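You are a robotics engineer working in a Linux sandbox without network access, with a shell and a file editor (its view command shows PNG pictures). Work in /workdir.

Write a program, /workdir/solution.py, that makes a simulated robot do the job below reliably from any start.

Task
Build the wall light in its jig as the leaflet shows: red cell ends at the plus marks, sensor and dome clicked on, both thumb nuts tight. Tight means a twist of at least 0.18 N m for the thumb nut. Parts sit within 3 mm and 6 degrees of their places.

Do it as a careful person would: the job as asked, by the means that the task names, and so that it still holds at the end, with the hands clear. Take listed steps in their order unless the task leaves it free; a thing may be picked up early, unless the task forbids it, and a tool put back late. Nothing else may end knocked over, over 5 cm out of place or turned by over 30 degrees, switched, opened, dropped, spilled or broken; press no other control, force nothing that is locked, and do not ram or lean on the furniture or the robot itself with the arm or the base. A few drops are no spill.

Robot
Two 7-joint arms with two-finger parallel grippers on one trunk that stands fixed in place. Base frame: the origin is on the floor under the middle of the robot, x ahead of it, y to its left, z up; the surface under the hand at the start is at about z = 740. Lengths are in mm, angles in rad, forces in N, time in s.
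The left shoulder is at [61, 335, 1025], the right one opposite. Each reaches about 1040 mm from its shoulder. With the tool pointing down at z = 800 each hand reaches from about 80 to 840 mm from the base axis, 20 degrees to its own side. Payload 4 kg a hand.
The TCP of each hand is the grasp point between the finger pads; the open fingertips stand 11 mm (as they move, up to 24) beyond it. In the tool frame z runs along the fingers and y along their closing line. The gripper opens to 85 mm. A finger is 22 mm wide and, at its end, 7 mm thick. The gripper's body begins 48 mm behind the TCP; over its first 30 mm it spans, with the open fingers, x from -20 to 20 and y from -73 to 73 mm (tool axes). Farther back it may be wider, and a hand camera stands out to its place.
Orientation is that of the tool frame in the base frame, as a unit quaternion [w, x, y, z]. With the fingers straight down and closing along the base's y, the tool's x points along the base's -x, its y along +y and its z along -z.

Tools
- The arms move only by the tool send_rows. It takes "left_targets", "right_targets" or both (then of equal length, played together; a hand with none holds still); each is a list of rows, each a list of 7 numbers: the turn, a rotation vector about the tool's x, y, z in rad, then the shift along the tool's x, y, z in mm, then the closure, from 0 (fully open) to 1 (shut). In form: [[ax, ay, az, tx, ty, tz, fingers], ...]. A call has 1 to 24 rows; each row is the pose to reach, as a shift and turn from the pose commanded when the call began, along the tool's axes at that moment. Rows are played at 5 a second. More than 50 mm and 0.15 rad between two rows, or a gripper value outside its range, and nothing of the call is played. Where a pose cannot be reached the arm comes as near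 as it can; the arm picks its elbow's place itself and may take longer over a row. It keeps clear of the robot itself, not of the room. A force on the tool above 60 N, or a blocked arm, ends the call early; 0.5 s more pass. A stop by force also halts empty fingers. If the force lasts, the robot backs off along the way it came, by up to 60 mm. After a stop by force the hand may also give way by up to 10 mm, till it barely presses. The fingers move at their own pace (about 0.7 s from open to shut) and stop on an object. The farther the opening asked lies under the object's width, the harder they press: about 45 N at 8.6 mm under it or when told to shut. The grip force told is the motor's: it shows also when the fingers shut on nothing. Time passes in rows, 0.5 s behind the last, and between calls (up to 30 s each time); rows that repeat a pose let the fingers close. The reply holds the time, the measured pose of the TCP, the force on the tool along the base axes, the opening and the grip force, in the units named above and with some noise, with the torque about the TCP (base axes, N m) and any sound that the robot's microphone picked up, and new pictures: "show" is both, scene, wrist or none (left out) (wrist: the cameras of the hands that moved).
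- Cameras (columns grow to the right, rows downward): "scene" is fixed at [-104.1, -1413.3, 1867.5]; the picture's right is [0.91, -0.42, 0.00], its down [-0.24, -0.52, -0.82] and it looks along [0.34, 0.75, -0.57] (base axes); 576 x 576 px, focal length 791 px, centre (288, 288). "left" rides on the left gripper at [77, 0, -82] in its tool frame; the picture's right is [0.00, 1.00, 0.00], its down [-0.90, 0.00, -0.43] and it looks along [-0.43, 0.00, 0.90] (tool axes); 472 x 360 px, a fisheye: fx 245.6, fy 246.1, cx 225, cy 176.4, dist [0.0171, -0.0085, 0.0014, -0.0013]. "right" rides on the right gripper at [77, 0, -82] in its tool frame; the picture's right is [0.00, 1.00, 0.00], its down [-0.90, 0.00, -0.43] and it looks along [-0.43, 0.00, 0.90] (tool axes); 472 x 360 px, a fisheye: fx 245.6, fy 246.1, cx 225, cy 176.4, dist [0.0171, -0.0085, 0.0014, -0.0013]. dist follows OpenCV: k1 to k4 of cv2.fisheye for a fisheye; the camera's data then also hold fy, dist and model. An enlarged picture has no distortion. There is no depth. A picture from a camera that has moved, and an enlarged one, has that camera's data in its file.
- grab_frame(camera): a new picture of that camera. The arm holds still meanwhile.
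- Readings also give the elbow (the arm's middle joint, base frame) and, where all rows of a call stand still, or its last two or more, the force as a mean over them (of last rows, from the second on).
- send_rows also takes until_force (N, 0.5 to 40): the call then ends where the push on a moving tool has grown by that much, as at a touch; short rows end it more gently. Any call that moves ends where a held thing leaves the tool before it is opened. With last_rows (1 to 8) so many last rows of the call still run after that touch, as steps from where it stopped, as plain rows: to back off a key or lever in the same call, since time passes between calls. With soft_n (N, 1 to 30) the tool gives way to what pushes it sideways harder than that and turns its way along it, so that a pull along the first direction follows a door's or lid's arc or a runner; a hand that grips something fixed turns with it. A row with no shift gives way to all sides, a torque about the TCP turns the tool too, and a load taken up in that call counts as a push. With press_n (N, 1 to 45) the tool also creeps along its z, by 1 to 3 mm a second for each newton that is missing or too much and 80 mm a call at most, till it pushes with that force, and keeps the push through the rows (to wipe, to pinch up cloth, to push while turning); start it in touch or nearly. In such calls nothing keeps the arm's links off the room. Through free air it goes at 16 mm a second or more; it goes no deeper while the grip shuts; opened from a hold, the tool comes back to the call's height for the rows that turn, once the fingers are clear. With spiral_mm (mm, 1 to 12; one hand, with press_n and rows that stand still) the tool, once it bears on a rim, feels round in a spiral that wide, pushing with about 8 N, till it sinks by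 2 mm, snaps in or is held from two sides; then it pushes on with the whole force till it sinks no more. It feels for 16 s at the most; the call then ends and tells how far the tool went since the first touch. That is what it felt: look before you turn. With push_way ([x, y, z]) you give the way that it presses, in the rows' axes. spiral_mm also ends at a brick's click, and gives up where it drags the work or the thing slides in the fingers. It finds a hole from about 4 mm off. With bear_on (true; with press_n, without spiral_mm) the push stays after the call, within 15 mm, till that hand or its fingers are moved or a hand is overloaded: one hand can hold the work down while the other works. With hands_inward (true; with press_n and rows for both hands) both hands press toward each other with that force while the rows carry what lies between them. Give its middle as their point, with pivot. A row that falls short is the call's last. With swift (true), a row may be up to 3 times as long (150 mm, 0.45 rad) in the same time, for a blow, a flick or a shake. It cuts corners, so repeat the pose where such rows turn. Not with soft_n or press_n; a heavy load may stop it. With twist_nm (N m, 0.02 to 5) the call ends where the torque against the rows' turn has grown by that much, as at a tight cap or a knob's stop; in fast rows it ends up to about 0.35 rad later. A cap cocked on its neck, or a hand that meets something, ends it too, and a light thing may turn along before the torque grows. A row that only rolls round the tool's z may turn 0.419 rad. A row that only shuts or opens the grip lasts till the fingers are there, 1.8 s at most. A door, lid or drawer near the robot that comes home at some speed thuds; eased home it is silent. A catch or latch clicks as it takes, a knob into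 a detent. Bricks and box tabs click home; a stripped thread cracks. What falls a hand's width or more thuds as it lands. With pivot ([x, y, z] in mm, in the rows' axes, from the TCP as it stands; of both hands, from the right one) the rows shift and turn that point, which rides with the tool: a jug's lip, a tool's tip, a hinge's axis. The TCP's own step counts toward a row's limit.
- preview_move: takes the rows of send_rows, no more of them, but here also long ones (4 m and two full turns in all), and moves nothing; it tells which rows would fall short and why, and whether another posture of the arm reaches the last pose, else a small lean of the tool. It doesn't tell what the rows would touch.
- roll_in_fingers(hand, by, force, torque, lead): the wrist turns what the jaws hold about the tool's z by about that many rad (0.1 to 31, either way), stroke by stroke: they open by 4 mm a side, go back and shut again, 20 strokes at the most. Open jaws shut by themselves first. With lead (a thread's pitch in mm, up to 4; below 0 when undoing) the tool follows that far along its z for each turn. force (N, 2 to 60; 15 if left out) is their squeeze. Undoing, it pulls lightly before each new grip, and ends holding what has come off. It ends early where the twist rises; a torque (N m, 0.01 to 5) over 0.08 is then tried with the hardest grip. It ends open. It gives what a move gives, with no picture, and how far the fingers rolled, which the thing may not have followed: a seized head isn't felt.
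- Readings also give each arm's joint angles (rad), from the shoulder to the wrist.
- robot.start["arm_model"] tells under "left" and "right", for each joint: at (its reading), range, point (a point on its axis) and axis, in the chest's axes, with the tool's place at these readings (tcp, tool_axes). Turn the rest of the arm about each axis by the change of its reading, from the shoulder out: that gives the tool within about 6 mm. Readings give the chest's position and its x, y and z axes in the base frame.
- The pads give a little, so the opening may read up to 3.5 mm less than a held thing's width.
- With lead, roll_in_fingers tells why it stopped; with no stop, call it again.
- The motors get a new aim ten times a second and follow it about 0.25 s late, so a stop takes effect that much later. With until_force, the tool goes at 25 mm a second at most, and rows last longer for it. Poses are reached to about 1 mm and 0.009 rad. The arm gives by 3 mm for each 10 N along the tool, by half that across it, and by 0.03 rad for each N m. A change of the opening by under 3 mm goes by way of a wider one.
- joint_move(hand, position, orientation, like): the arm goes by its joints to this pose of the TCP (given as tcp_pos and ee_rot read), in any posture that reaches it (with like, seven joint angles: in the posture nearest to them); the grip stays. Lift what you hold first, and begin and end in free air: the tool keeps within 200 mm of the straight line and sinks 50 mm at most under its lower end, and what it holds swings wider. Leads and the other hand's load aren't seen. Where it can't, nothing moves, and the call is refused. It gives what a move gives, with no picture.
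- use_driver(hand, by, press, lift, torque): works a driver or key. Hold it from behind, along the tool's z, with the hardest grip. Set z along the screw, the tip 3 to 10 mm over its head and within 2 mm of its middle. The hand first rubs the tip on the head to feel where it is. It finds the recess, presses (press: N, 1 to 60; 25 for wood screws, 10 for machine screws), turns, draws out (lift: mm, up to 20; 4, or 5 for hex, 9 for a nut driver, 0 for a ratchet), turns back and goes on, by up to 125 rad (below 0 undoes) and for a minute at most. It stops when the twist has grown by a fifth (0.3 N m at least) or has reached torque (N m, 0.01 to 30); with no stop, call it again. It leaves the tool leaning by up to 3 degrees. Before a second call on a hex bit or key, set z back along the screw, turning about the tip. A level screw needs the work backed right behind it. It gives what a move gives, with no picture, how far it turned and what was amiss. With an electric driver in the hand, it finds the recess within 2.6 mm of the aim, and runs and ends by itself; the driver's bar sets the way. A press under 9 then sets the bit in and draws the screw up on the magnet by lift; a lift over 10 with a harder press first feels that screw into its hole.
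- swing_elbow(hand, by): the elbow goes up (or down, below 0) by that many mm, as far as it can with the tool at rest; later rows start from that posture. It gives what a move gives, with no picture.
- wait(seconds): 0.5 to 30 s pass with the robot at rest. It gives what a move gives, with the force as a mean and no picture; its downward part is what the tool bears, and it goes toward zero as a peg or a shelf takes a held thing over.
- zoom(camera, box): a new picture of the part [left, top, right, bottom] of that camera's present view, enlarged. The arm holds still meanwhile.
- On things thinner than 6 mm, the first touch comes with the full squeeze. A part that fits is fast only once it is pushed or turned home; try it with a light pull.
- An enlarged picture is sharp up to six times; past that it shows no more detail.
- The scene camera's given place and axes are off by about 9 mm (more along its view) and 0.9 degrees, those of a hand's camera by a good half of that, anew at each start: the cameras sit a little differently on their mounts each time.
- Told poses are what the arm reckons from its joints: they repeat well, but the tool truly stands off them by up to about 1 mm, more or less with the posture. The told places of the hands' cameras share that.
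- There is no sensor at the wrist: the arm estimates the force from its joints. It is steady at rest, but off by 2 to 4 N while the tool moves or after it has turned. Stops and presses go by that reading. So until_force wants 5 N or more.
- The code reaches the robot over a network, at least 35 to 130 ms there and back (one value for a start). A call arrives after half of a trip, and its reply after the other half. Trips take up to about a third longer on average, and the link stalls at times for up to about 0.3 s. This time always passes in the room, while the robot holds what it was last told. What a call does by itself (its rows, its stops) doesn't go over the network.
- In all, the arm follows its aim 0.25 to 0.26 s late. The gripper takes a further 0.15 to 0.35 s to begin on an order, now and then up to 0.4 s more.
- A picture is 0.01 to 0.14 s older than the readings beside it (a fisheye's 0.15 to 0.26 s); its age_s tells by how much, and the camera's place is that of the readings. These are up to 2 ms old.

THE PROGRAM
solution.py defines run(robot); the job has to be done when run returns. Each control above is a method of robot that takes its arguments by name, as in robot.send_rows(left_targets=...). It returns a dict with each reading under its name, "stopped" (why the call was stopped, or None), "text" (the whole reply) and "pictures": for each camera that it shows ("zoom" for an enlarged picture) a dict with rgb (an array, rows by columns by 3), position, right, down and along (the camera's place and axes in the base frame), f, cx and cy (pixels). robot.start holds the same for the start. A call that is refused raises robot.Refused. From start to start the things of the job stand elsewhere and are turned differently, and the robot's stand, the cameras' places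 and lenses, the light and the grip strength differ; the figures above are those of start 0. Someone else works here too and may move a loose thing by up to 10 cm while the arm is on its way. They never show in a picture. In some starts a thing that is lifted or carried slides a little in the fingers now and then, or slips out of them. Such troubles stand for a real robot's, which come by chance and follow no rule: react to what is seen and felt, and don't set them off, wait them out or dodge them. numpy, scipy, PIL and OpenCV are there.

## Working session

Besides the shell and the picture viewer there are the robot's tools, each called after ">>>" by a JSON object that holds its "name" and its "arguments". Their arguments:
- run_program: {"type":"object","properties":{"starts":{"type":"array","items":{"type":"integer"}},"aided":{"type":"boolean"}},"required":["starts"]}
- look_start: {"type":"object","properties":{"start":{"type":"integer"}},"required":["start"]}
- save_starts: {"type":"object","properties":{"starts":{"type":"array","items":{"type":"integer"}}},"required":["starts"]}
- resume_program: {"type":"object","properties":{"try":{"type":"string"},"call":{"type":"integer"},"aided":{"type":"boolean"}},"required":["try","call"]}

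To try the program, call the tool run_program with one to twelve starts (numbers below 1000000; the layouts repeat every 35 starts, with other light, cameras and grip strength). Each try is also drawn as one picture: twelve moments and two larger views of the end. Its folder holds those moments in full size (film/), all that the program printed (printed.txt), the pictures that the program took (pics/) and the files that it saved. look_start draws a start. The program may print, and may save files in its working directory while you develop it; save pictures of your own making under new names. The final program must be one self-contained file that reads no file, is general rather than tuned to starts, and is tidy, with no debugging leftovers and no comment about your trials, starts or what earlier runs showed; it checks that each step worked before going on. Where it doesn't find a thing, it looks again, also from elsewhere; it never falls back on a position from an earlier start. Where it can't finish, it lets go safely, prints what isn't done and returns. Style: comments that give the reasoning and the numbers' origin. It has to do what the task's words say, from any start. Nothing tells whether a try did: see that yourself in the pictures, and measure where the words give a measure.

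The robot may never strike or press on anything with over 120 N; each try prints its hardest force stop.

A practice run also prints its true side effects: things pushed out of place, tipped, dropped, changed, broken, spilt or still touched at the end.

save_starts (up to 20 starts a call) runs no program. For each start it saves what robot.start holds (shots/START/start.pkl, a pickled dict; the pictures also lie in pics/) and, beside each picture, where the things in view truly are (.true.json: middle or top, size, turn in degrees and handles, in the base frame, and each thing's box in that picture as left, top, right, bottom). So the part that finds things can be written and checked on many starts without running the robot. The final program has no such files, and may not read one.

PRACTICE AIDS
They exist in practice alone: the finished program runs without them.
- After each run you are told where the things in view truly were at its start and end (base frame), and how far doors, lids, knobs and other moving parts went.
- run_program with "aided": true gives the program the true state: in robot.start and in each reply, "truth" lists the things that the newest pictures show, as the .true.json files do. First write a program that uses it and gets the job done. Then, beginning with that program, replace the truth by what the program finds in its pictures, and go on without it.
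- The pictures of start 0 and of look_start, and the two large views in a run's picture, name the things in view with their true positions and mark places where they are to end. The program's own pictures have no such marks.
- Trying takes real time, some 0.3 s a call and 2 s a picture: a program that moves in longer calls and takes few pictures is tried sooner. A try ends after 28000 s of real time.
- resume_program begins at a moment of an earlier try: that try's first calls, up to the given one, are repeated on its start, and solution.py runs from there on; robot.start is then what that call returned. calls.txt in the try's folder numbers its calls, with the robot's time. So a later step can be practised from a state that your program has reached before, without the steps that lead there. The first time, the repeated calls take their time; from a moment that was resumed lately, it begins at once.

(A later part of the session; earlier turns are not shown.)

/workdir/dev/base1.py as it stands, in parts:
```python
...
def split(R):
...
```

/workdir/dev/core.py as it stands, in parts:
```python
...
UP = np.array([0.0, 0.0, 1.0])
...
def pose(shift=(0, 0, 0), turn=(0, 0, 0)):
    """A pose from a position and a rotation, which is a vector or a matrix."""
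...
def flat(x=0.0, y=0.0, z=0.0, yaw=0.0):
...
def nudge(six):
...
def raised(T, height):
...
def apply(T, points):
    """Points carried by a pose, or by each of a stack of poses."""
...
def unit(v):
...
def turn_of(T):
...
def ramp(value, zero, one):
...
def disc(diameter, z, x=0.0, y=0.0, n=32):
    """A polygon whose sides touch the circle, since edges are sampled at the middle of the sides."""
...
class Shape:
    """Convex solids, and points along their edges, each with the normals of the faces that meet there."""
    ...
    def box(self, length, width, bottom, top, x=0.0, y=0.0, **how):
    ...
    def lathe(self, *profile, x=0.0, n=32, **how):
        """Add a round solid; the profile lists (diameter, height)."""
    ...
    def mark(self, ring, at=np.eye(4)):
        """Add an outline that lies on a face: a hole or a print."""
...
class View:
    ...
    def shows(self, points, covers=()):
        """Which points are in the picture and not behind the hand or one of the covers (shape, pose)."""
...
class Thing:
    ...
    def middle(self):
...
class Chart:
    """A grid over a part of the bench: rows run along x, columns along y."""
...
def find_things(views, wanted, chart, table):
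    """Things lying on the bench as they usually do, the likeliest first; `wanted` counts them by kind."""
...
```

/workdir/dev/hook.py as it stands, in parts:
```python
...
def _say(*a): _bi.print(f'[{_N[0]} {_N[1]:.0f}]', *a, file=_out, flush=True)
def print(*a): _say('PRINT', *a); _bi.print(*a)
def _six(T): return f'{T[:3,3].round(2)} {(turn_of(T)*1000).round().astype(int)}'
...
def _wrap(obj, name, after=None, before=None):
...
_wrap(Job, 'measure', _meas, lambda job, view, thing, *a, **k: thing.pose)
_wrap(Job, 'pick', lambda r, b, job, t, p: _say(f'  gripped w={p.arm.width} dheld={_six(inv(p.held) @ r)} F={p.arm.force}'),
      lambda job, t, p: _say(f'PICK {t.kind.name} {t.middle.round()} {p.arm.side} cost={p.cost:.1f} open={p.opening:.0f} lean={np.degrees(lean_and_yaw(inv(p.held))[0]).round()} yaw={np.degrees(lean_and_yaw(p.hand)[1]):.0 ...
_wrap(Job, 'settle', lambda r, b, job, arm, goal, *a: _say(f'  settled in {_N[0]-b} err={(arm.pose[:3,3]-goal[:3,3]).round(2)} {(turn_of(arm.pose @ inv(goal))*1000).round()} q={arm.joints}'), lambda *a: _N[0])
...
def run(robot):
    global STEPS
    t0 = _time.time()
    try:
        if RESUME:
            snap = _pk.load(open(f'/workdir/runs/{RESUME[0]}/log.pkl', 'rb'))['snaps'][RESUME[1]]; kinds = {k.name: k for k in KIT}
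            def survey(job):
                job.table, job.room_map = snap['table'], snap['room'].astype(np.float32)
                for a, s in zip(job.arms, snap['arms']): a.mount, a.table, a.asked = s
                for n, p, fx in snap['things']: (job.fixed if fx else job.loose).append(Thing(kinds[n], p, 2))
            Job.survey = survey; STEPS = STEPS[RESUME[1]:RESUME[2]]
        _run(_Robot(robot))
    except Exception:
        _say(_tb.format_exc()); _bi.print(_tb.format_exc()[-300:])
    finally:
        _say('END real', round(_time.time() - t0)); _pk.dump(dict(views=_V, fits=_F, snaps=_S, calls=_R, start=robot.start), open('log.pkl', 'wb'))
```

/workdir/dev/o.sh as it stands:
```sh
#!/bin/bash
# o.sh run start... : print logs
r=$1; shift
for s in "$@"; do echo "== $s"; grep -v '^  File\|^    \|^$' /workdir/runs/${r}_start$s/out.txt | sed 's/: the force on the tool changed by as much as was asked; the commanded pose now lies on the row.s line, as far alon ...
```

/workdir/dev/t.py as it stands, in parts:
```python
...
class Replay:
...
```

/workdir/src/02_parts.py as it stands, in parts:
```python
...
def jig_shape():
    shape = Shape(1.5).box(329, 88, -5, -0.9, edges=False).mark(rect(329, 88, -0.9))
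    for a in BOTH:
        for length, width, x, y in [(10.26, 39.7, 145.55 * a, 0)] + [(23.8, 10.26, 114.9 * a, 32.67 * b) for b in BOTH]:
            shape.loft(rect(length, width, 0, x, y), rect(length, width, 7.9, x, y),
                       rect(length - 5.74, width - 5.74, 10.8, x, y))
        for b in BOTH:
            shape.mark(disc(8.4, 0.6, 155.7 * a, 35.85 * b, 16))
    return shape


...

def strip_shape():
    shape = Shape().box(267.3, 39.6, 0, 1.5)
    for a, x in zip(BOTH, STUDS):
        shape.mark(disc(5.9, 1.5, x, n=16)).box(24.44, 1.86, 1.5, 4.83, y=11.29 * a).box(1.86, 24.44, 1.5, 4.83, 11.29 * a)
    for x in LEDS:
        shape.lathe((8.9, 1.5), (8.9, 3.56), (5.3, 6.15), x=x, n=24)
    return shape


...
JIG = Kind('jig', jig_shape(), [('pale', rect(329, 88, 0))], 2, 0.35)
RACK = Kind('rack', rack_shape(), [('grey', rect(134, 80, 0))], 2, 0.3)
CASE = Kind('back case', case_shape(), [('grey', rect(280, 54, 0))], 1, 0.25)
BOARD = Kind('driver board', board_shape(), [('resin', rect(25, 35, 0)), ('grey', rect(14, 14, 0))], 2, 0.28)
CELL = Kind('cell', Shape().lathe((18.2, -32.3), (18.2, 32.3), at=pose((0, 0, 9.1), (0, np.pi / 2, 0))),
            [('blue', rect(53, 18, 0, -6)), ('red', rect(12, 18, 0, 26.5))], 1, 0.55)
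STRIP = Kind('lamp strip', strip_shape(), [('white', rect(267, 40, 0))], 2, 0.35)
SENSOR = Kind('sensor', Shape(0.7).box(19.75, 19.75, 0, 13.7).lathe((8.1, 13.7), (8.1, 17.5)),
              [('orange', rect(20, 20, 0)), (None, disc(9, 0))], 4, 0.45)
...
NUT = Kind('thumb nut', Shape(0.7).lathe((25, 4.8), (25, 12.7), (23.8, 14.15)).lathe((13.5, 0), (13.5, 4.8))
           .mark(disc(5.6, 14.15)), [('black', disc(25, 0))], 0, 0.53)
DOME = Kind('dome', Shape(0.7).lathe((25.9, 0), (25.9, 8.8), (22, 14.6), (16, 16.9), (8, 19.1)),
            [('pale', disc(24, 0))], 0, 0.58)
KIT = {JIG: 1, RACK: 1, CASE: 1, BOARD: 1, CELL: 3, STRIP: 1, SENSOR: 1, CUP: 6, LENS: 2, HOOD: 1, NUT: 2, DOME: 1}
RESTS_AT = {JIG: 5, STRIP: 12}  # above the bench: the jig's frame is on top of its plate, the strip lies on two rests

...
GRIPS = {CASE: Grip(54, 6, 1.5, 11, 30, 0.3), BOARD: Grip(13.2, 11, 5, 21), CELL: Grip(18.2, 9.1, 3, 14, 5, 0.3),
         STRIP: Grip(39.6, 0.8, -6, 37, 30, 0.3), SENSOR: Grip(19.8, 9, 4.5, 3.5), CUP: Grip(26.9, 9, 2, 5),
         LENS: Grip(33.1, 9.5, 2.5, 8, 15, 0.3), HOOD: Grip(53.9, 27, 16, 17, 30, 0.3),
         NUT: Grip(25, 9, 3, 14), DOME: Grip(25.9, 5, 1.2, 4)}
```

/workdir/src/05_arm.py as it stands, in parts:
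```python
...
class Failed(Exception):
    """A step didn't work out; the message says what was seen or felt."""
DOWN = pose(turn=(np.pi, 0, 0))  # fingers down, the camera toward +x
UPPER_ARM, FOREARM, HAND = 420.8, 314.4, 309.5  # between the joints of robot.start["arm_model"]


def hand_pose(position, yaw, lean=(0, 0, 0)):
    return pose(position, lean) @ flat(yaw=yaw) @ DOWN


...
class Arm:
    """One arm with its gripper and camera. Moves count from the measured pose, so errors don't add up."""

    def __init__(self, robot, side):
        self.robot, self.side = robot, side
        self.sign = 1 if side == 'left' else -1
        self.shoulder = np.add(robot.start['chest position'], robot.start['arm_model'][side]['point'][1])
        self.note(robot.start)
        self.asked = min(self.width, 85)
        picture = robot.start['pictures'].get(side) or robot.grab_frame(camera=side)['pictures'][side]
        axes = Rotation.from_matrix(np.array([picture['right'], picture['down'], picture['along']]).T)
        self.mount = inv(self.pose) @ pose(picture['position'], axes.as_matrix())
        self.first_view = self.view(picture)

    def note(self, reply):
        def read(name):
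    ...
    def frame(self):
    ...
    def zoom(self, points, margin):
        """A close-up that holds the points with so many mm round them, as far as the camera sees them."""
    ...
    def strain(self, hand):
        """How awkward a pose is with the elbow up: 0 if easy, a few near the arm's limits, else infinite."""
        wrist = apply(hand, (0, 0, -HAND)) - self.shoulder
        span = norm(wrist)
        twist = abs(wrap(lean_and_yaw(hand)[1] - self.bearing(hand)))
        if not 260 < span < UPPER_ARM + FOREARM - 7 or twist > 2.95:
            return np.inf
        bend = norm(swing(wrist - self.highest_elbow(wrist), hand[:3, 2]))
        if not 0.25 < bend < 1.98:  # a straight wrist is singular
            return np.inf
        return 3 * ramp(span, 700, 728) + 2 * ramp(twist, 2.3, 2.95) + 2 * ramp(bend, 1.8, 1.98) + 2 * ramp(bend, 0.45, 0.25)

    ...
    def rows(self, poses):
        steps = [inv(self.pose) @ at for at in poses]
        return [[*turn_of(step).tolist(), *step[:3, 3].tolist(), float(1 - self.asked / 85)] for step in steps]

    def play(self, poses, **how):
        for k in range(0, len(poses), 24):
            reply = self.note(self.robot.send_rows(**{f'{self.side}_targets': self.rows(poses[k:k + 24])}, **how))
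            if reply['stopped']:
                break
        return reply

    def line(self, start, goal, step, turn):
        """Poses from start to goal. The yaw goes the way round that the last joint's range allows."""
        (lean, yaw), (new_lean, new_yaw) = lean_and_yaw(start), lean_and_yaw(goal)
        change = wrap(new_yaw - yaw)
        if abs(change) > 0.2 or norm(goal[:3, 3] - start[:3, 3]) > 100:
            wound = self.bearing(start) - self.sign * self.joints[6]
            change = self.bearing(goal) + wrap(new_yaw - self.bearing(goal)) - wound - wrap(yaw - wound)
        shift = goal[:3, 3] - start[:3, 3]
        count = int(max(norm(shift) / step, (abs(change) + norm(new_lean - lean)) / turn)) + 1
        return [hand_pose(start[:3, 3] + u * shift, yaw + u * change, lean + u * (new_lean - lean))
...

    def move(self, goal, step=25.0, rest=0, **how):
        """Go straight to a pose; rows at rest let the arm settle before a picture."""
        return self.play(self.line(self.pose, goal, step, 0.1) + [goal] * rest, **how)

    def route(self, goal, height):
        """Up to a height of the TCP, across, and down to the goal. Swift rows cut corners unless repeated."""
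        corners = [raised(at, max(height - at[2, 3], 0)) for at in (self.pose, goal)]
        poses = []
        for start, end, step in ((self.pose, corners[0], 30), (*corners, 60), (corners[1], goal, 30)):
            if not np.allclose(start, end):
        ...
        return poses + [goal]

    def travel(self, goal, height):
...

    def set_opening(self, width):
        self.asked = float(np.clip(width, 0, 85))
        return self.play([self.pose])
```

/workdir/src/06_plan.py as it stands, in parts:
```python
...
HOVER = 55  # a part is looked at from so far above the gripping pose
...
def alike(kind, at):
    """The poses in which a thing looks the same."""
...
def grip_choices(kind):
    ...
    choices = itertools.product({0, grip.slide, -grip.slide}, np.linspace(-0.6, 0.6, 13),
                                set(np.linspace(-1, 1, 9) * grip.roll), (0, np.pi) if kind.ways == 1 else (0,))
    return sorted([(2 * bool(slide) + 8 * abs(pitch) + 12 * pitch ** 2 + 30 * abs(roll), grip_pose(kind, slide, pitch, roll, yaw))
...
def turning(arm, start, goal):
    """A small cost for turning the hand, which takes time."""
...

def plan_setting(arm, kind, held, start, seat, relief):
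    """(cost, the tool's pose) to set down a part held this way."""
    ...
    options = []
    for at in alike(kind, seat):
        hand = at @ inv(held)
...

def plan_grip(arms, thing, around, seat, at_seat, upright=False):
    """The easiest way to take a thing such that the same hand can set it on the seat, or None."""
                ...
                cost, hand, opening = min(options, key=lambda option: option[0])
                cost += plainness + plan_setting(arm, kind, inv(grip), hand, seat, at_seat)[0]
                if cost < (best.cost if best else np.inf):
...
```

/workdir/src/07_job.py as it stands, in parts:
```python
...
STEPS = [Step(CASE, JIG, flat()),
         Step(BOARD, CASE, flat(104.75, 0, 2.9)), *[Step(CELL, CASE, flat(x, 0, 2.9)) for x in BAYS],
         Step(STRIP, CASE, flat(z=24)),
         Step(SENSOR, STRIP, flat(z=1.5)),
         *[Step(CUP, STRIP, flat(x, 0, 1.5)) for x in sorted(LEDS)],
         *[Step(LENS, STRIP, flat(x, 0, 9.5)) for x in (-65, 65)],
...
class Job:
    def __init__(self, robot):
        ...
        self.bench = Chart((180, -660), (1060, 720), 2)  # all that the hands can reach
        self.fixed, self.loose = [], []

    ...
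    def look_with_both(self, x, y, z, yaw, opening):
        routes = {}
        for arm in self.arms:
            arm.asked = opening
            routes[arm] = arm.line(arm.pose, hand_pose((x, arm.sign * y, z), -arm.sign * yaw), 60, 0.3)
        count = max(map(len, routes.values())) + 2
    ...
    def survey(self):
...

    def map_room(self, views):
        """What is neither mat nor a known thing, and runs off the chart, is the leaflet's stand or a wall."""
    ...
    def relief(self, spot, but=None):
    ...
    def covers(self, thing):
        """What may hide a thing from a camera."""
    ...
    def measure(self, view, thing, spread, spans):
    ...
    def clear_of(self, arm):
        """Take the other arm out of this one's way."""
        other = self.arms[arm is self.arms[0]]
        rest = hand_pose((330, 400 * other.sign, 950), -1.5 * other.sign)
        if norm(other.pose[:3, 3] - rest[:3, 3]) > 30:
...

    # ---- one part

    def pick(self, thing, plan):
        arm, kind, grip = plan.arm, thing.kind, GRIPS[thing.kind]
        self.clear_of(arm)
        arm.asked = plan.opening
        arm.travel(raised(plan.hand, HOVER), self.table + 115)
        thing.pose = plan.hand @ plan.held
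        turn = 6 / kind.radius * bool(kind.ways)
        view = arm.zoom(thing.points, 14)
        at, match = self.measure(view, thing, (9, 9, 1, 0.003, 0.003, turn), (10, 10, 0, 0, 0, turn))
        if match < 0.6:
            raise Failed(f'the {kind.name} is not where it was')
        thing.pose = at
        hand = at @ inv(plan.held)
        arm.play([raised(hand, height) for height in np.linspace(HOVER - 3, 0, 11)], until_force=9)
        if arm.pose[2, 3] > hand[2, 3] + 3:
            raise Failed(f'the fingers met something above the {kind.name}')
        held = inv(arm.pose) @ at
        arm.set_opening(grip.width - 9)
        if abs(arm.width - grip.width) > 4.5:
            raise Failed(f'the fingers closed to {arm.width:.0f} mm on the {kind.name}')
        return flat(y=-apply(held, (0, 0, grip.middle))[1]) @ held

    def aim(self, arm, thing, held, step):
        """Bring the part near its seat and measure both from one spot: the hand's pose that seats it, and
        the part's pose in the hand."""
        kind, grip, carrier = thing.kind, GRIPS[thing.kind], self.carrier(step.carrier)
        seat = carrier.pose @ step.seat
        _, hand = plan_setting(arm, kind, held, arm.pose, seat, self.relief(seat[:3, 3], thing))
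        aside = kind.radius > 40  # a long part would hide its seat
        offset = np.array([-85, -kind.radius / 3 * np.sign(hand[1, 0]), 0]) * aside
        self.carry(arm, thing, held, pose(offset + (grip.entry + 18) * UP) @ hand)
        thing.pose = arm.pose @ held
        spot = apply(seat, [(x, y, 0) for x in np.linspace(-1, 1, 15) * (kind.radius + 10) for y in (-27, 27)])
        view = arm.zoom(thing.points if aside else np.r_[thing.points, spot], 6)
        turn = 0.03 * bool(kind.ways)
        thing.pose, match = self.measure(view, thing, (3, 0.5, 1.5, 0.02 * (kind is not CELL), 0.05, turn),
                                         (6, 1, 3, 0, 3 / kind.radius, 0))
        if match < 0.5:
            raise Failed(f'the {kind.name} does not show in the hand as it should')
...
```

```bash
cd /workdir/src; python - <<'E'
s=open('05_arm.py').read()
s=s.replace('''"""One arm with its gripper and camera. Moves count from the measured pose, so errors don't add up."""''','''"""One arm with its gripper and camera. `pose` is the measured pose, `aim` the commanded one."""''')
s=s.replace("""        self.asked = min(self.width, 85)
""","""        self.aim, self.doubt, self.asked = self.pose, HUNTING.copy(), min(self.width, 85)
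""")
s=s.replace("""

def hand_pose(""","""
HUNTING = np.diag([0.5, 0.5, 0.6, 0.002, 0.002, 0.004]) ** 2  # how the tool strays about its aim


def hand_pose(""",1).replace('''"arm_model"]

HUNTING''','''"arm_model"]
HUNTING''')
s=s.replace("steps = [inv(self.pose) @ at for at in poses]","steps = [inv(self.aim) @ at for at in poses]")
a=s.index("    def play("); b=s.index("    def line(")
s=s[:a]+'''    def follow(self, reply, goal, unsure=0.0):
        """Rows count from the commanded pose, which no reading tells. It is kept by dead reckoning and drawn
        toward the readings by a Kalman filter; `unsure` is how far, in mm, the call may have shifted it."""
        self.note(reply)
        back = inv(goal) @ self.aim
        carry = np.kron(np.eye(2), back[:3, :3])
        carry[:3, 3:] = np.cross(back[:3, 3], back[:3, :3], axis=0)
        off = inv(goal) @ self.pose
        off = np.r_[off[:3, 3], turn_of(off)]
        surprise = np.where(off ** 2 > 16 * np.diag(HUNTING), 4 * abs(off), 0)
        doubt = carry @ self.doubt @ carry.T + np.diag(surprise + np.repeat([0.05 + unsure, 0.0002], 3)) ** 2
        gain = doubt @ inv(doubt + HUNTING * (9 if unsure else 1))
        self.aim, self.doubt = goal @ nudge(gain @ off), doubt - gain @ doubt
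        return reply

    def play(self, poses, **how):
        for k in range(0, len(poses), 24):
            part = poses[k:k + 24]
            reply = self.robot.send_rows(**{f'{self.side}_targets': self.rows(part)}, **how)
            self.follow(reply, part[-1], 3.0 * bool(reply['stopped'] or 'press_n' in how or 'short by' in reply['text']))
            if reply['stopped']:
                break
        return reply

'''+s[b:]
s=s.replace("self.line(self.pose, goal, step, 0.1)","self.line(self.aim, goal, step, 0.1)").replace("for at in (self.pose, goal)]","for at in (self.aim, goal)]").replace("((self.pose, corners[0], 30)","((self.aim, corners[0], 30)").replace("return self.play([self.pose])","return self.play([self.aim])")
s=s.replace('''    def set_opening(''','''    def lower(self, goal, force, past=0.0):
        """Go down to a pose, and so far past it, slowly at the end, till something resists. Gives the gap left."""
        start = self.aim[2, 3] - goal[2, 3]
        heights = np.r_[np.arange(start - 2, 6, -4.8), np.arange(min(start, 5), -past, -2.5), -past, -past]
        self.play([raised(goal, height) for height in heights], until_force=force)
        return self.pose[2, 3] - goal[2, 3]

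    def rise(self, height):
        self.move(raised(self.aim, height), step=15, rest=1)

    def set_opening(''')
s=s.replace("""        return 3 * ramp(span, 700, 728) + 2 * ramp(twist, 2.3, 2.95) + 2 * ramp(bend, 1.8, 1.98) + 2 * ramp(bend, 0.45, 0.25)""","""        across = -self.sign * hand[1, 3] - 0.5 * (hand[0, 3] - 350)  # toward the other arm at rest
        return (3 * ramp(span, 700, 728) + 2 * ramp(twist, 2.3, 2.95) + 2 * ramp(bend, 1.8, 1.98)
                + 2 * ramp(bend, 0.45, 0.25) + 2 * ramp(across, -100, 160) + 40 * ramp(across, 160, 220))""")
open('05_arm.py','w').write(s)

s=open('02_parts.py').read()
s=s.replace("RESTS_AT = {JIG: 5,","RESTS_AT = {JIG: 6,").replace("box(329, 88, -5, -0.9","box(329, 88, -6, -0.9")
s=s.replace("""def strip_shape():""","""def cell_shape():
    \"\"\"The red end is toward +x; as a solid of its own it gives an edge where the colour changes.\"\"\"
    lying = pose((0, 0, 9.1), (0, np.pi / 2, 0))
    return (Shape().lathe((18.1, -32.3), (18.1, 20.3), at=lying).lathe((18.2, 20.3), (18.2, 32.3), at=lying)
            .mark(disc(6, 32.8, n=16), lying))


def strip_shape():""").replace("""Shape().lathe((18.2, -32.3), (18.2, 32.3), at=pose((0, 0, 9.1), (0, np.pi / 2, 0))),
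            [""","cell_shape(), [")
open('02_parts.py','w').write(s)

s=open('06_plan.py').read()
s=s.replace("(0, np.pi) if kind.ways == 1 else (0,))","{CASE: (0, np.pi), CELL: (0, np.pi), BOARD: (0, np.pi / 2)}.get(kind, (0,)))")
s=s.replace("def plan_setting(arm, kind, held, start, seat, relief):","def plan_setting(arm, kind, held, start, seats, relief):").replace("for at in alike(kind, seat):","for at in seats:")
s=s.replace("def plan_grip(arms, thing, around, seat, at_seat","def plan_grip(arms, thing, around, seats, at_seat").replace("hand, seat, at_seat)[0]","hand, seats, at_seat)[0]")
open('06_plan.py','w').write(s)

s=open('07_job.py').read()
s=s.replace("self.fixed, self.loose = [], []","self.fixed, self.loose, self.mistaken = [], [], []")
s=s.replace("arm.line(arm.pose, hand_pose","arm.line(arm.aim, hand_pose").replace("""        for arm in self.arms:
            arm.note(reply)
""","""        for arm, poses in routes.items():
            arm.follow(reply, poses[-1])
""")
s=s.replace("    def map_room(",'''    def look_again(self, spot):
        """Look at the bench round a spot from above and bring the list of loose things up to date."""
        options = [(arm, hand_pose((*spot[:2], self.table), yaw, lean * np.cross(unit(spot - arm.shoulder), UP)) @ flat(25, 0, -200))
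                   for arm in self.arms for yaw in np.arange(12) * np.pi / 6 for lean in (0, 0.25, 0.5)]
        arm, hand = min(options, key=lambda option: option[0].strain(option[1]) + turning(option[0], option[0].aim, option[1])
                        + norm(option[1][:3, 3] - option[0].aim[:3, 3]) / 300 + 6 * norm(option[1][:2, 2])
                        + 20 * ramp(self.bench.read(self.room_map, option[1][:3, 3]), 110, 40))
        self.clear_of(arm)
        arm.asked = 85
        arm.travel(hand, self.table + 120)
        view = arm.frame()
        chart = Chart(spot - 200, spot + 200, 2)
        left = {kind: KIT[kind] - sum(thing.kind is kind for thing in self.fixed) for kind in GRIPS}
        built = [(thing.kind.shape, thing.pose) for thing in self.fixed if thing.kind is not RACK]
        found = [thing for thing in find_things([view], {kind: min(n, 3) for kind, n in left.items() if n}, chart, arm.table)
                 if view.shows(thing.points, built).mean() > 0.6
                 and not any(wrong.kind is thing.kind and norm(wrong.middle - thing.middle) < 10 for wrong in self.mistaken)]
        for thing in self.loose:
            same = [new for new in found if new.kind is thing.kind and norm(new.middle - thing.middle) < 8]
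            if same:
                found.remove(same[0])
            elif view.shows(thing.points).all() and abs(thing.points - spot).max() < 180:
                thing.score -= 0.6
        things = []
        for thing in sorted(self.loose + found, key=lambda thing: -thing.score):
            if sum(other.kind is thing.kind for other in things) < left[thing.kind] and not any(other.covers(thing.middle) for other in things):
                things.append(thing)
        self.loose = things

    def map_room(''')
s=s.replace("rest = hand_pose((330, 400 * other.sign, 950), -1.5 * other.sign)","rest = hand_pose((300, 410 * other.sign, 980), -1.2 * other.sign)")
s=s[:s.index("    # ---- one part")]+'''    # ---- one part

    def free_spot(self, thing):
        """Poses on an empty bit of the mat in front of the jig, which both arms reach with ease."""
        spots = Chart((330, -160), np.array((self.carrier(JIG).pose[0, 3] - 80, 160)), 10).points(self.table).reshape(-1, 3)
        points = np.concatenate([other.points[::3] for other in self.fixed + self.loose if other is not thing])
        room = norm(spots[:, None, :2] - points[:, :2], axis=2).min(1)
        spot = spots[np.argmax(np.minimum(room, thing.kind.radius + 50) - norm(spots - thing.middle, axis=1) / 50)]
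        return [flat(*spot, yaw) for yaw in np.arange(12) * np.pi / 6]

    def choose(self, step):
        """The thing to take next, how, and where to put it down first if it can't go straight to its seat."""
        seats = alike(step.kind, self.carrier(step.carrier).pose @ step.seat)
        options = []
        for stop_over in (False, True):
            for thing in self.loose:
                if thing.kind is step.kind:
                    goals = self.free_spot(thing) if stop_over else seats
                    plan = plan_grip(self.arms, thing, self.relief(thing.middle, thing), goals,
                                     self.relief(goals[0][:3, 3], thing), step.kind is NUT and not stop_over)
                    if plan:
                        doubt = 10 * ramp(thing.score, 1.6, 1.2)
                        options.append((plan.cost + doubt + 6 * stop_over, thing, plan, goals if stop_over else None))
            if step.kind.radius > 100 or any(option[0] < 8 for option in options):
                break
        return min(options, key=lambda option: option[0], default=[None] * 4)[1:]

    def inspect(self, thing, plan):
        """Look at a thing from above its grip. True if it lies as planned."""
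        arm, kind = plan.arm, thing.kind
        self.clear_of(arm)
        arm.asked = plan.opening
        arm.travel(raised(plan.hand, HOVER), self.table + 115)
        planned = thing.pose = plan.hand @ plan.held
        view = arm.zoom(thing.points, 14)
        turn = np.pi / kind.ways if kind in (BOARD, SENSOR) else 6 / kind.radius * bool(kind.ways)
        spread = (9, 9, 4, 0, 0.1, turn) if kind is CELL else (9, 9, 1, 0.003, 0.003, turn)
        at, match = self.measure(view, thing, spread, (10, 10, 0, 0, 0, turn))
        if match < 0.8:
            self.mistaken.append(thing)
            raise Failed(f'the {kind.name} is not where it was seen')
        thing.pose, thing.score = at, 2.5
        return norm(apply(at, kind.corners) - apply(planned, kind.corners), axis=1).max() < 7

    def pick(self, thing, plan):
        """Grip a thing; gives its pose in the hand."""
        arm, kind, grip = plan.arm, thing.kind, GRIPS[thing.kind]
        hand = thing.pose @ inv(plan.held)
        if norm(turn_of(inv(arm.aim) @ hand)) > 0.1:
            arm.move(raised(hand, HOVER - 15))
        if arm.lower(hand, 9) > 3:
            raise Failed(f'the fingers met something above the {kind.name}')
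        arm.set_opening(grip.width - 9)
        if abs(arm.width - grip.width) > 4.5:
            raise Failed(f'the fingers closed to {arm.width:.0f} mm on the {kind.name}')
        held = inv(arm.pose) @ thing.pose
        return flat(y=-apply(held, (0, 0, grip.middle))[1]) @ held

    def put_down(self, arm, thing, held, spots):
        _, hand = plan_setting(arm, thing.kind, held, arm.pose, spots, self.relief(spots[0][:3, 3], thing))
        self.carry(arm, thing, held, raised(hand, 25))
        arm.lower(hand, 6, past=1)
        thing.pose = hand @ held
        self.let_go(arm, thing.kind)

    def aim(self, arm, thing, held, step):
        """Bring the part near its seat and measure both from one spot: the hand's pose that seats it, and
        the part's pose in the hand."""
        kind, grip, carrier = thing.kind, GRIPS[thing.kind], self.carrier(step.carrier)
        seat = carrier.pose @ step.seat
        _, hand = plan_setting(arm, kind, held, arm.pose, alike(kind, seat), self.relief(seat[:3, 3], thing))
        aside = kind.radius > 40  # a long part would hide its seat
        offset = np.array([-85, -kind.radius / 3 * np.sign(hand[1, 0]), 0]) * aside
        self.carry(arm, thing, held, pose(offset + (grip.entry + 16) * UP) @ hand)
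        thing.pose = arm.pose @ held
        spot = apply(seat, [(x, y, 0) for x in np.linspace(-1, 1, 15) * (kind.radius + 10) for y in (-27, 27)])
        views = [arm.zoom(thing.points, 6), arm.zoom(spot, 15)] if aside else [arm.zoom(np.r_[thing.points, spot], 4)]
        turn = 0.03 * bool(kind.ways)
        thing.pose, match = self.measure(views[0], thing, (3, 0.5, 1.5, 0.02 * (kind is not CELL), 0.05, turn),
                                         (6, 1, 3, 0, 3 / kind.radius, 0))
        if match < 0.5:
            raise Failed(f'the {kind.name} does not show in the hand as it should')
        carrier.pose, match = self.measure(views[-1], carrier, (2, 2, 1.5, 0.003, 0.003, 0.01), (3, 3, 1, 0, 0, 0))
        seat = min(alike(kind, carrier.pose @ step.seat), key=lambda at: norm(turn_of(inv(thing.pose) @ at)))
        held = inv(arm.pose) @ thing.pose
        return seat @ inv(held), held

    def insert(self, arm, kind, hand):
        arm.move(raised(hand, GRIPS[kind].entry + 5))
        gap = arm.lower(hand, 7, past=2)
        down = (-arm.aim[2, :3]).tolist()
        if kind is NUT:
            for _ in range(3):
                reply = self.robot.roll_in_fingers(hand=arm.side, by=31, torque=0.27, lead=1.0)
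                arm.follow(reply, arm.aim, 3)
        elif kind in (SENSOR, DOME):
            arm.play([arm.aim] * 4, press_n=25, spiral_mm=2, push_way=down)
        elif gap > 1.8:
            arm.play([arm.aim] * 4, press_n=9, spiral_mm=2.5, push_way=down)
            arm.lower(raised(arm.aim, hand[2, 3] - arm.aim[2, 3]), 7, past=2)
        return arm.pose[2, 3] - hand[2, 3]

    def let_go(self, arm, kind):
        arm.set_opening(GRIPS[kind].width + 5)
        arm.rise(45)

    def place(self, arm, thing, held, step):
        kind = step.kind
        hand, held = self.aim(arm, thing, held, step)
        self.insert(arm, kind, hand)
        self.let_go(arm, kind)
        thing.pose = hand @ held
        view = arm.zoom(thing.points, 14)
        thing.pose, match = self.measure(view, thing, (2, 2, 2, 0.02 * (kind is not CELL), 0.02, 0.05 * bool(kind.ways)), (2, 2, 0, 0, 0, 0))

    def fit_part(self, step):
        for _ in range(5):
            thing, plan, stop_over = self.choose(step)
            try:
                if not self.inspect(thing, plan):
                    continue
                held = self.pick(thing, plan)
                if stop_over:
                    self.put_down(plan.arm, thing, held, stop_over)
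                    continue
                self.place(plan.arm, thing, held, step)
                self.loose.remove(thing)
                self.fixed.append(thing)
                return
            except Failed as trouble:
                print(f'Trying again: {trouble}.')
                self.let_go(plan.arm, step.kind)
                self.loose.remove(thing)
                self.look_again(np.r_[plan.arm.pose[:2, 3], self.table])
        raise Failed('no way')


def run(robot):
    job = Job(robot)
    job.survey()
    for step in STEPS:
        job.fit_part(step)
'''
open('07_job.py','w').write(s)
s=open('../dev/hook.py').read()
s=s.replace("""F={p.arm.force}'),
      lambda job, t, p: _say(f'PICK""","""F={p.arm.force}'))
_wrap(Job, 'inspect', None, lambda job, t, p: _say(f'PICK""")
s=s.replace("_S = {}","""_wrap(Arm, 'lower', lambda r, b, arm, goal, *a, **k: _say(f'  lowered err={(arm.pose[:3,3]-goal[:3,3]).round(1)} {(turn_of(arm.pose @ inv(goal))*1000).round().astype(int)} F={arm.force}'))
_wrap(Job, 'look_again', lambda r, b, job, *a: _say('LOOKED', len(_V)-1, ' '.join(f'{t.kind.name.split()[-1]}({t.middle[0]:.0f},{t.middle[1]:.0f}){t.score:.1f}' for t in job.loose if t not in b)), lambda job, *a: list(job.loose))
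_S = {}""").replace("def print(*a): _say('PRINT', *a); _bi.print(*a)","def print(*a): _say('PRINT', *a)").replace("; _bi.print(_tb.format_exc()[-300:])","")
open('../dev/hook.py','w').write(s)
E
cd ../dev; python - <<'E'
from t import *
r=Replay('010_start6'); j=Job(r); t0=time.time(); j.survey(); print(time.time()-t0); print(j.choose(STEPS[0])[1].cost, j.arms[0].aim[:3,3], j.arms[0].pose[:3,3], np.sqrt(np.diag(j.arms[0].doubt))); print(j.free_spot(j.loose[1])[0][:3,3])
cv2.imwrite('../tmp/m.png',np.clip(j.room_map+100*(j.room_map>0),0,255))
E
python build.py hook.py
```

```text
10.756775140762329
0.5443221141256429 [669.963 170.006 960.027] [669.9 170.1 959.9] [0.299 0.264 0.33  0.001 0.001 0.001]
[340.    150.    738.643]
[ WARN:0@11.104] global loadsave.cpp:1063 imwrite_ Unsupported depth image for selected encoder is fallbacked to CV_8U.
```

>>> {"name": "run_program", "arguments": {"starts": [6,11,14]}}

```text
start 6: the program ran to its end; ended at 292 s after 129 calls; force stops 0; side effects: none; picture: runs/011_start6/film.png
truly, at the start (base frame, mm): back case middle [632.0, 238.0, 771.0], turned -90.0 degrees; light hood middle [609.0, -127.0, 761.0], turned 88.0 degrees; lamp strip middle [715.0, 140.0, 755.0], turned -90.0 degrees; lithium cell middle [386.0, 278.0, 749.0], turned 106.0 degrees; lithium cell middle [508.0, 314.0, 753.0], turned 0.0 degrees; lithium cell middle [510.0, 214.0, 749.0], turned 0.0 degrees; driver board middle [449.0, 451.0, 749.0], turned 110.0 degrees; reflector cup middle [587.0, -374.0, 748.0], turned -5.0 degrees; reflector cup middle [687.0, -48.0, 748.0], turned 142.0 degrees; reflector cup middle [692.0, -238.0, 748.0], turned -169.0 degrees; reflector cup middle [412.0, -57.0, 748.0], turned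 66.0 degrees; reflector cup middle [541.0, -318.0, 748.0], turned -131.0 degrees; reflector cup middle [817.0, -311.0, 748.0], turned 43.0 degrees; triple lens middle [424.0, 79.0, 745.0], turned 83.0 degrees; triple lens middle [689.0, -151.0, 745.0], turned 99.0 degrees; sensor block middle [447.0, 181.0, 749.0], turned 100.0 degrees
truly, at the end (base frame, mm): back case middle [532.0, 39.0, 777.0], turned -90.0 degrees; light hood middle [609.0, -127.0, 761.0], turned 88.0 degrees; lamp strip middle [532.0, 39.0, 774.0], turned -90.0 degrees; lithium cell middle [532.0, 52.0, 759.0], turned -90.0 degrees; lithium cell middle [532.0, -17.0, 759.0], turned -90.0 degrees; lithium cell middle [533.0, 121.0, 759.0], turned -90.0 degrees; driver board middle [533.0, -66.0, 759.0], turned 90.0 degrees; reflector cup middle [645.0, -374.0, 748.0], turned 9.0 degrees; reflector cup middle [687.0, -48.0, 748.0], turned 142.0 degrees; reflector cup middle [431.0, -160.0, 748.0], turned -163.0 degrees; reflector cup middle [412.0, -57.0, 748.0], turned 66.0 degrees; reflector cup middle [541.0, -318.0, 748.0], turned -131.0 degrees; reflector cup middle [817.0, -311.0, 748.0], turned 43.0 degrees; triple lens middle [424.0, 79.0, 745.0], turned 83.0 degrees; triple lens middle [689.0, -151.0, 745.0], turned 99.0 degrees; sensor block middle [532.0, 39.0, 784.0], turned 89.0 degrees

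start 11: the program ran to its end; ended at 391 s after 219 calls; force stops 0; side effects: none; picture: runs/011_start11/film.png
truly, at the start (base frame, mm): back case middle [634.0, 151.0, 771.0], turned -84.0 degrees; light hood middle [629.0, -203.0, 761.0], turned -95.0 degrees; lamp strip middle [715.0, 90.0, 755.0], turned -90.0 degrees; lithium cell middle [508.0, 312.0, 753.0], turned 0.0 degrees; lithium cell middle [311.0, 213.0, 749.0], turned 154.0 degrees; lithium cell middle [388.0, 90.0, 749.0], turned 175.0 degrees; driver board middle [455.0, 422.0, 749.0], turned 152.0 degrees; reflector cup middle [357.0, -108.0, 748.0], turned -60.0 degrees; reflector cup middle [495.0, -343.0, 748.0], turned -16.0 degrees; reflector cup middle [416.0, -51.0, 748.0], turned 91.0 degrees; reflector cup middle [556.0, -485.0, 748.0], turned 69.0 degrees; reflector cup middle [604.0, -410.0, 748.0], turned 16.0 degrees; reflector cup middle [453.0, -223.0, 748.0], turned -68.0 degrees; triple lens middle [721.0, -156.0, 745.0], turned -103.0 degrees; triple lens middle [758.0, -351.0, 745.0], turned 4.0 degrees; sensor block middle [322.0, 332.0, 749.0], turned -171.0 degrees
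truly, at the end (base frame, mm): back case middle [557.0, -10.0, 767.0], turned -90.0 degrees; light hood middle [410.0, -17.0, 767.0], turned -90.0 degrees; lamp strip middle [562.0, -10.0, 766.0], turned -90.0 degrees; lithium cell middle [548.0, 4.0, 755.0], turned -90.0 degrees; lithium cell middle [549.0, 73.0, 755.0], turned -90.0 degrees; lithium cell middle [549.0, -65.0, 755.0], turned -90.0 degrees; driver board middle [546.0, -114.0, 758.0], turned 90.0 degrees; reflector cup middle [587.0, 79.0, 753.0], turned -93.0 degrees; reflector cup middle [589.0, -43.0, 753.0], turned -81.0 degrees; reflector cup middle [585.0, 46.0, 754.0], turned 96.0 degrees; reflector cup middle [592.0, -10.0, 753.0], turned -83.0 degrees; reflector cup middle [607.0, -81.0, 753.0], turned 91.0 degrees; reflector cup middle [588.0, -72.0, 753.0], turned -90.0 degrees; triple lens middle [616.0, 51.0, 745.0], turned -93.0 degrees; triple lens middle [638.0, -56.0, 745.0], turned 85.0 degrees; sensor block middle [574.0, -9.0, 756.0], turned 3.0 degrees

start 14: the program ran to its end; ended at 489 s after 248 calls; force stops 0; side effects: none; picture: runs/011_start14/film.png
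truly, at the start (base frame, mm): back case middle [633.0, 325.0, 771.0], turned -93.0 degrees; light hood middle [624.0, -134.0, 761.0], turned -93.0 degrees; lamp strip middle [715.0, 140.0, 755.0], turned -90.0 degrees; lithium cell middle [509.0, 487.0, 749.0], turned -167.0 degrees; lithium cell middle [508.0, 314.0, 753.0], turned 0.0 degrees; lithium cell middle [378.0, 265.0, 749.0], turned -59.0 degrees; driver board middle [705.0, 394.0, 749.0], turned -50.0 degrees; reflector cup middle [593.0, -306.0, 748.0], turned -77.0 degrees; reflector cup middle [707.0, -386.0, 748.0], turned 66.0 degrees; reflector cup middle [537.0, -215.0, 748.0], turned 134.0 degrees; reflector cup middle [443.0, -322.0, 748.0], turned -126.0 degrees; reflector cup middle [413.0, 63.0, 748.0], turned -44.0 degrees; reflector cup middle [766.0, -346.0, 748.0], turned 106.0 degrees; triple lens middle [620.0, 96.0, 745.0], turned 11.0 degrees; triple lens middle [411.0, -110.0, 745.0], turned -124.0 degrees; sensor block middle [705.0, 325.0, 749.0], turned -98.0 degrees
truly, at the end (base frame, mm): back case middle [533.0, 40.0, 777.0], turned -90.0 degrees; light hood middle [533.0, 40.0, 787.0], turned -90.0 degrees; lamp strip middle [533.0, 41.0, 774.0], turned -90.0 degrees; driver board middle [534.0, -65.0, 759.0], turned -90.0 degrees; reflector cup middle [601.0, 76.0, 753.0], turned -90.0 degrees; reflector cup middle [582.0, 4.0, 753.0], turned 111.0 degrees; reflector cup middle [597.0, 111.0, 754.0], turned 95.0 degrees; reflector cup middle [588.0, -25.0, 754.0], turned -89.0 degrees; reflector cup middle [589.0, 146.0, 751.0], turned -58.0 degrees; reflector cup middle [582.0, -51.0, 753.0], turned 111.0 degrees; triple lens middle [630.0, 106.0, 745.0], turned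 91.0 degrees; triple lens middle [607.0, -19.0, 748.0], turned -90.0 degrees; sensor block middle [634.0, 42.0, 750.0], turned -90.0 degrees; sensor dome middle [430.0, -161.0, 749.0], turned -90.0 degrees; thumb nut middle [779.0, 334.0, 747.0], turned -9.0 degrees; thumb nut middle [471.0, -251.0, 747.0], turned -18.0 degrees
```

```bash
cd /workdir/dev; ./o.sh 011 6 | cut -c1-330; ./o.sh 011 11 14 | grep 'PRINT\|END\|Error\|Failed\|=='
```

```text
== 6
[5 7] SURVEY [738.2, 739.1] jig(534,40)2.1 rack(508,315)1.9 case(633,238)1.9 board(450,450)2.0 cell(387,277)2.0 cell(508,313)1.8 cell(510,214)1.8 strip(716,140)2.2 sensor(448,181)2.1 cup(692,-239)1.8 cup(541,-318)1.8 cup(412,-57)1.8 cup(587,-375)1.7 cup(687,-48)1.7 cup(817,-310)1.7 lens(425,79)2.2 lens(689,-151)2.1 hood(610,-127
[5 7] STEP 0 back case
[5 7] PICK back case [633. 238. 769.] left cost=0.5 open=72 lean=[-0. -0.  0.] yaw=-90
[8 22]   fit#0 v10 back case m=1.86 d=[-0.26  0.22  1.94] [ 0 -2  1] z=740.8
[9 25]   lowered err=[-0.2  0.7 -0.3] [-1 -3 -3] F=[-1.2  0.4  1.6]
[10 26]   gripped w=54.1 dheld=[ 0.7  -0.02  0.2 ] [-3  1  3] F=[-0.8  0.   2.1]
[13 30]   fit#1 v11 back case m=1.95 d=[-0.31 -0.15 -0.45] [ 4 -1  1] z=771.7
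[13 30]   fit#2 v12 jig m=1.97 d=[-0.85 -0.05  1.66] [ 1 -1  2] z=746.2
[15 33]   lowered err=[ 0. -0. -0.] [-3 -3  3] F=[-0.2  0.3  3.1]
[15 33]   inserted err=[ 0.01 -0.01 -0.03] F=[-0.2  0.3  3.1] w=54.1
[18 37]   fit#3 v13 back case m=1.98 d=[0.42 0.22 0.64] [ 1 -8  3] z=746.8
[18 37] STEP 1 driver board
[18 37] PICK driver board [450. 450. 746.] left cost=5.2 open=31 lean=[-0. -0.  0.] yaw=-70
[20 41]   fit#4 v14 driver board m=1.79 d=[-1.17  0.12  1.56] [0 0 2] z=738.9
[21 44]   lowered err=[ 0.3 -0.2  0.5] [-2 -1 -3] F=[0.  0.3 0.7]
[22 46]   gripped w=13.9 dheld=[-0.28 -0.01 -0.46] [-1  2  3] F=[-0.4  0.7  0.4]
[24 50]   fit#5 v15 driver board m=2.13 d=[ 0.43 -0.19  0.27] [  3 -61  -3] z=786.7
[24 50]   fit#6 v15 back case m=1.91 d=[ 0.81 -0.56 -0.88] [-1  1  1] z=745.9
[26 54]    > send_rows {'until_force': 7} stopped in row 9 (left hand) TOUCH
[26 54]   lowered err=[ 0.3 -0.5  0.7] [-1  4 -4] F=[ 0.9 -0.7  3.4]
[26 54]   inserted err=[ 0.33 -0.47  0.65] F=[ 0.9 -0.7  3.4] w=13.9
[29 56]   fit#7 v16 driver board m=1.67 d=[ 0.9  -0.01  0.75] [  3 -15  -5] z=750.3
[29 56] STEP 2 cell
[29 56] PICK cell [508. 313. 749.] left cost=2.6 open=36 lean=[-0. -0.  0.] yaw=0
[31 61]   fit#8 v17 cell m=1.15 d=[1.48 0.09 3.75] [  0 -47  -1] z=743.5
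[32 64]   lowered err=[ 0.8 -0.4 -0.7] [ 0  1 -1] F=[ 1.9 -0.4 -0.4]
[33 66]   gripped w=18.0 dheld=[-0.62 -0.02  0.74] [-2 -1  1] F=[ 1.3  1.5 -0.1]
[35 70]   fit#9 v18 cell m=1.06 d=[-2.42 -0.23 -2.36] [ 0 27  0] z=776.5
[35 70]   fit#10 v18 back case m=1.95 d=[-0.21 -0.33  0.1 ] [ 0  0 -3] z=746.0
[37 73]   lowered err=[ 0.3  0.9 -1.4] [ 2  2 -1] F=[1.5 3.7 0.2]
[37 73]   inserted err=[ 0.25  0.86 -1.44] F=[1.5 3.7 0.2] w=18.0
[40 76]   fit#11 v19 cell m=1.23 d=[1.32 0.33 1.83] [ 0 -2 -1] z=751.2
[40 76] STEP 3 cell
[40 76] PICK cell [387. 277. 748.] left cost=3.7 open=36 lean=[ 0. -6.  0.] yaw=-74
[42 80]   fit#12 v20 cell m=1.23 d=[-1.27 -0.39  2.54] [ 0 38  2] z=741.2
[43 84]   lowered err=[ 0.8  0.2 -0.4] [ 0  3 -4] F=[ 1.7  0.2 -1.2]
[44 85]   gripped w=18.4 dheld=[-0.08 -0.02  0.43] [-3  1  4] F=[ 1.4  0.1 -0.8]
[46 90]   fit#13 v21 cell m=1.08 d=[ 1.93  0.19 -2.19] [ 0 12  0] z=777.0
[46 90]   fit#14 v21 back case m=1.95 d=[1.37 1.46 0.94] [0 0 3] z=747.0
[48 94]   lowered err=[ 0.1 -0.   0.7] [ 3  2 -1] F=[-1.4  1.3  6. ]
[48 94]   inserted err=[ 0.13 -0.02  0.69] F=[-1.4  1.3  6. ] w=18.4
[51 97]   fit#15 v22 cell m=1.19 d=[-1.44 -0.48  0.34] [ 0 -3 -8] z=750.1
[51 97] STEP 4 cell
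[51 97] PICK cell [510. 214. 747.] left cost=11.0 open=24 lean=[-13.  -0.   0.] yaw=-2
[53 103]   fit#16 v23 cell m=1.13 d=[-0.27  0.09  4.75] [ 0 29 23] z=742.7
[54 106]   lowered err=[-0.1 -0.4 -0.4] [ 2  0 -1] F=[-0.6 -0.3 -0.3]
[55 108]   gripped w=17.7 dheld=[0.01 0.05 0.32] [-2  0 -1] F=[ 0.1  0.4 -0.3]
[57 112]   fit#17 v24 cell m=0.92 d=[-0.23 -0.09 -0.98] [ 0 16 -9] z=778.3
[57 112]   fit#18 v24 back case m=2.18 d=[-1.21 -0.23  0.04] [ 0  0 -2] z=747.0
[59 115]    > send_rows {'until_force': 7} stopped in row 8 (left hand) TOUCH
[59 115]   lowered err=[-0.1 -0.   3.7] [ 4 -3  1] F=[-0.4  0.1 -0.5]
[60 132]    > send_rows {'press_n': 9, 'spiral_mm': 2.5} the left tool went since the first touch: [1.6, 0.8, -1.1]
[61 134]    > send_rows {'until_force': 7} stopped in row 4 (left hand) TOUCH
[61 134]   lowered err=[ 0.2 -0.4  2.6] [ 0  5 -5] F=[-0.2  0.3  1.3]
[61 134]   inserted err=[1.83 0.17 2.56] F=[-0.2  0.3  1.3] w=17.7
[64 137]   fit#19 v25 cell m=1.15 d=[0.07 0.83 1.13] [ 0 -4  4] z=750.4
[64 137] STEP 5 lamp strip
[64 137] PICK lamp strip [716. 140. 753.] left cost=3.3 open=58 lean=[ 4. -0.  0.] yaw=-90
[66 140]   fit#20 v26 lamp strip m=1.71 d=[ 0.17 -0.39  1.49] [ 0 -2 -1] z=751.6
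[67 144]   lowered err=[ 0.1 -1.  -0.6] [ 5  2 -2] F=[ 1.6 -1.1  0.1]
[68 145]   gripped w=40.1 dheld=[-0.96 -0.03  0.4 ] [ 2 -5  2] F=[ 1.8 -1.   0.2]
[71 148]   fit#21 v27 lamp strip m=1.82 d=[-0.37 -0.06 -0.07] [ 2 -1  1] z=824.1
[71 148]   fit#22 v28 back case m=1.57 d=[-0.44  0.33 -0.95] [ 0  0 -5] z=746.0
[73 152]    > send_rows {'until_force': 7} stopped in row 7 (left hand) TOUCH
[73 152]   lowered err=[ 0.3  0.8 21.7] [-1  4 -3] F=[-1.7 -0.7  1.1]
[74 158]    > send_rows {'press_n': 9, 'spiral_mm': 2.5} the left tool went since the first touch: [-2.2, -1.5, -21.5] / stopped in row 4 (left hand): it sank and bears again, or is held from two sides; the commanded pose is now the measured one
[75 159]   lowered err=[ 0.3 -0.3  0. ] [0 1 2] F=[-0.9  0.2  3.6]
[75 159]   inserted err=[-1.56 -0.94  0.05] F=[-0.9  0.2  3.6] w=40.1
[78 162]   fit#23 v29 lamp strip m=1.83 d=[ 1.32 -1.69  0.72] [ 0 -4  0] z=770.8
[78 162] STEP 6 sensor
[78 162] PICK sensor [448. 181. 748.] left cost=0.6 open=38 lean=[-0. -0.  0.] yaw=-80
[80 165]   fit#24 v30 sensor m=1.48 d=[-0.15  0.19  1.07] [0 0 5] z=740.2
[81 169]   lowered err=[-0.1  0.  -1.5] [ 4 -1  0] F=[-1.2 -1.2 -1.7]
[82 170]   gripped w=20.1 dheld=[ 0.25 -0.02  1.6 ] [-2 -4  0] F=[-1.3 -0.6 -1.3]
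[84 173]   fit#25 v31 sensor m=1.39 d=[-0.29 -0.1  -0.32] [  5 -21   1] z=790.6
[84 173]   fit#26 v31 lamp strip m=1.99 d=[ 0.22 -0.12  0.54] [0 0 2] z=771.3
[86 176]    > send_rows {'until_force': 7} stopped in row 6 (left hand) TOUCH
[86 176]   lowered err=[0.3 0.1 1.2] [1 3 4] F=[0.1 0.7 2.3]
[87 193]    > send_rows {'press_n': 25, 'spiral_mm': 2} the left tool went since the first touch: [-0.7, 0.0, 0.0]
[87 193]   inserted err=[-0.19  0.08  0.94] F=[ 3.6 -0.3  6.2] w=20.1
[90 196]   fit#27 v32 sensor m=1.38 d=[ 1.31 -0.46  2.49] [ -4 -19 -17] z=775.3
[90 196] STEP 7 reflector cup
[90 196] PICK reflector cup [ 587. -375.  747.] right cost=0.6 open=45 lean=[-0. -0.  0.] yaw=75
[93 207]   fit#28 v33 reflector cup m=0.16 d=[ 1.37 -8.82 -0.02] [0 0 0] z=738.6
[93 207] PRINT Trying again: the reflector cup is not where it was seen.
[97 212] LOOKED 34 cup(645,-373)1.8
[97 212] PICK reflector cup [ 692. -239.  746.] right cost=0.4 open=45 lean=[-0. -0.  0.] yaw=90
[99 219]   fit#29 v35 reflector cup m=1.47 d=[ 0.46 -0.11  0.96] [0 0 0] z=739.5
[100 222]   lowered err=[-0.  -0.1 -0.1] [ 0  0 -6] F=[ 0.1 -1.2 -0.4]
[101 224]   gripped w=26.5 dheld=[ 0.06 -0.    0.25] [ 0  0 -1] F=[ 1.   0.1 -0.3]
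[103 230]   lowered err=[0.2 0.2 0.5] [0 3 0] F=[1.1 0.2 3.9]
[105 233] PICK reflector cup [ 430. -160.  747.] right cost=0.4 open=45 lean=[-0. -0.  0.] yaw=90
[107 239]   fit#30 v36 reflector cup m=1.46 d=[-0.   -0.1   0.67] [0 0 0] z=739.3
[108 243]   lowered err=[0.6 0.3 0.1] [0 3 1] F=[ 0.8 -1.8 -0.6]
[109 245]   gripped w=25.8 dheld=[-0.   -0.02 -0.01] [-3  0 -1] F=[ 1.  -2.1 -1.5]
[111 250]    > send_rows {'until_force': 6} stopped in row 9 (right hand) TOUCH
[111 250]   lowered err=[0.3 0.3 0.3] [0 0 0] F=[0.7 1.3 1.8]
[113 253] PICK reflector cup [ 430. -160.  747.] right cost=0.4 open=45 lean=[-0. -0.  0.] yaw=90
[115 259]   fit#31 v37 reflector cup m=1.44 d=[-0.3  -0.22  0.77] [0 0 0] z=739.5
[116 263]   lowered err=[ 0.6  0.3 -0.1] [0 3 1] F=[ 0.3 -2.8  2.1]
[117 265]   gripped w=25.8 dheld=[-0.3  -0.02  0.1 ] [-3  0 -1] F=[-0.1 -2.2  1.3]
[119 269]   lowered err=[ 0.5 -0.   0.4] [ 0 -3  0] F=[ 0.1 -0.5  3. ]
[121 272] PICK reflector cup [ 430. -160.  747.] right cost=0.4 open=45 lean=[-0. -0.  0.] yaw=90
[123 278]   fit#32 v38 reflector cup m=1.37 d=[ 0.15 -0.58  0.72] [0 0 0] z=739.4
[124 282]   lowered err=[ 0.   0.1 -0.2] [0 0 1] F=[-0.8 -0.9  2.5]
[125 284]   gripped w=25.8 dheld=[-0.35 -0.    0.25] [ 0  0 -1] F=[-1.1 -1.1  3. ]
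[127 288]    > send_rows {'until_force': 6} stopped in row 9 (right hand) TOUCH
[127 288]   lowered err=[0.4 0.4 0.5] [0 0 0] F=[-0.2  1.6  3. ]
[129 292] Traceback (most recent call last):
<run_path>.Failed: no way
[129 292] END real 629
== 11
[203 373] PRINT Trying again: the right arm was stopped: stopped in row 13 (right hand): the held thing left the tool; the commanded pose is now the measured one.
[209 380] PRINT Trying again: the dome is not where it was seen.
[215 387] PRINT Trying again: the dome is not where it was seen.
AttributeError: 'NoneType' object has no attribute 'kind'
[219 391] END real 872
== 14
[94 209] PRINT Trying again: the fingers closed to 18 mm on the reflector cup.
<run_path>.Failed: no way
[248 489] END real 1033
```

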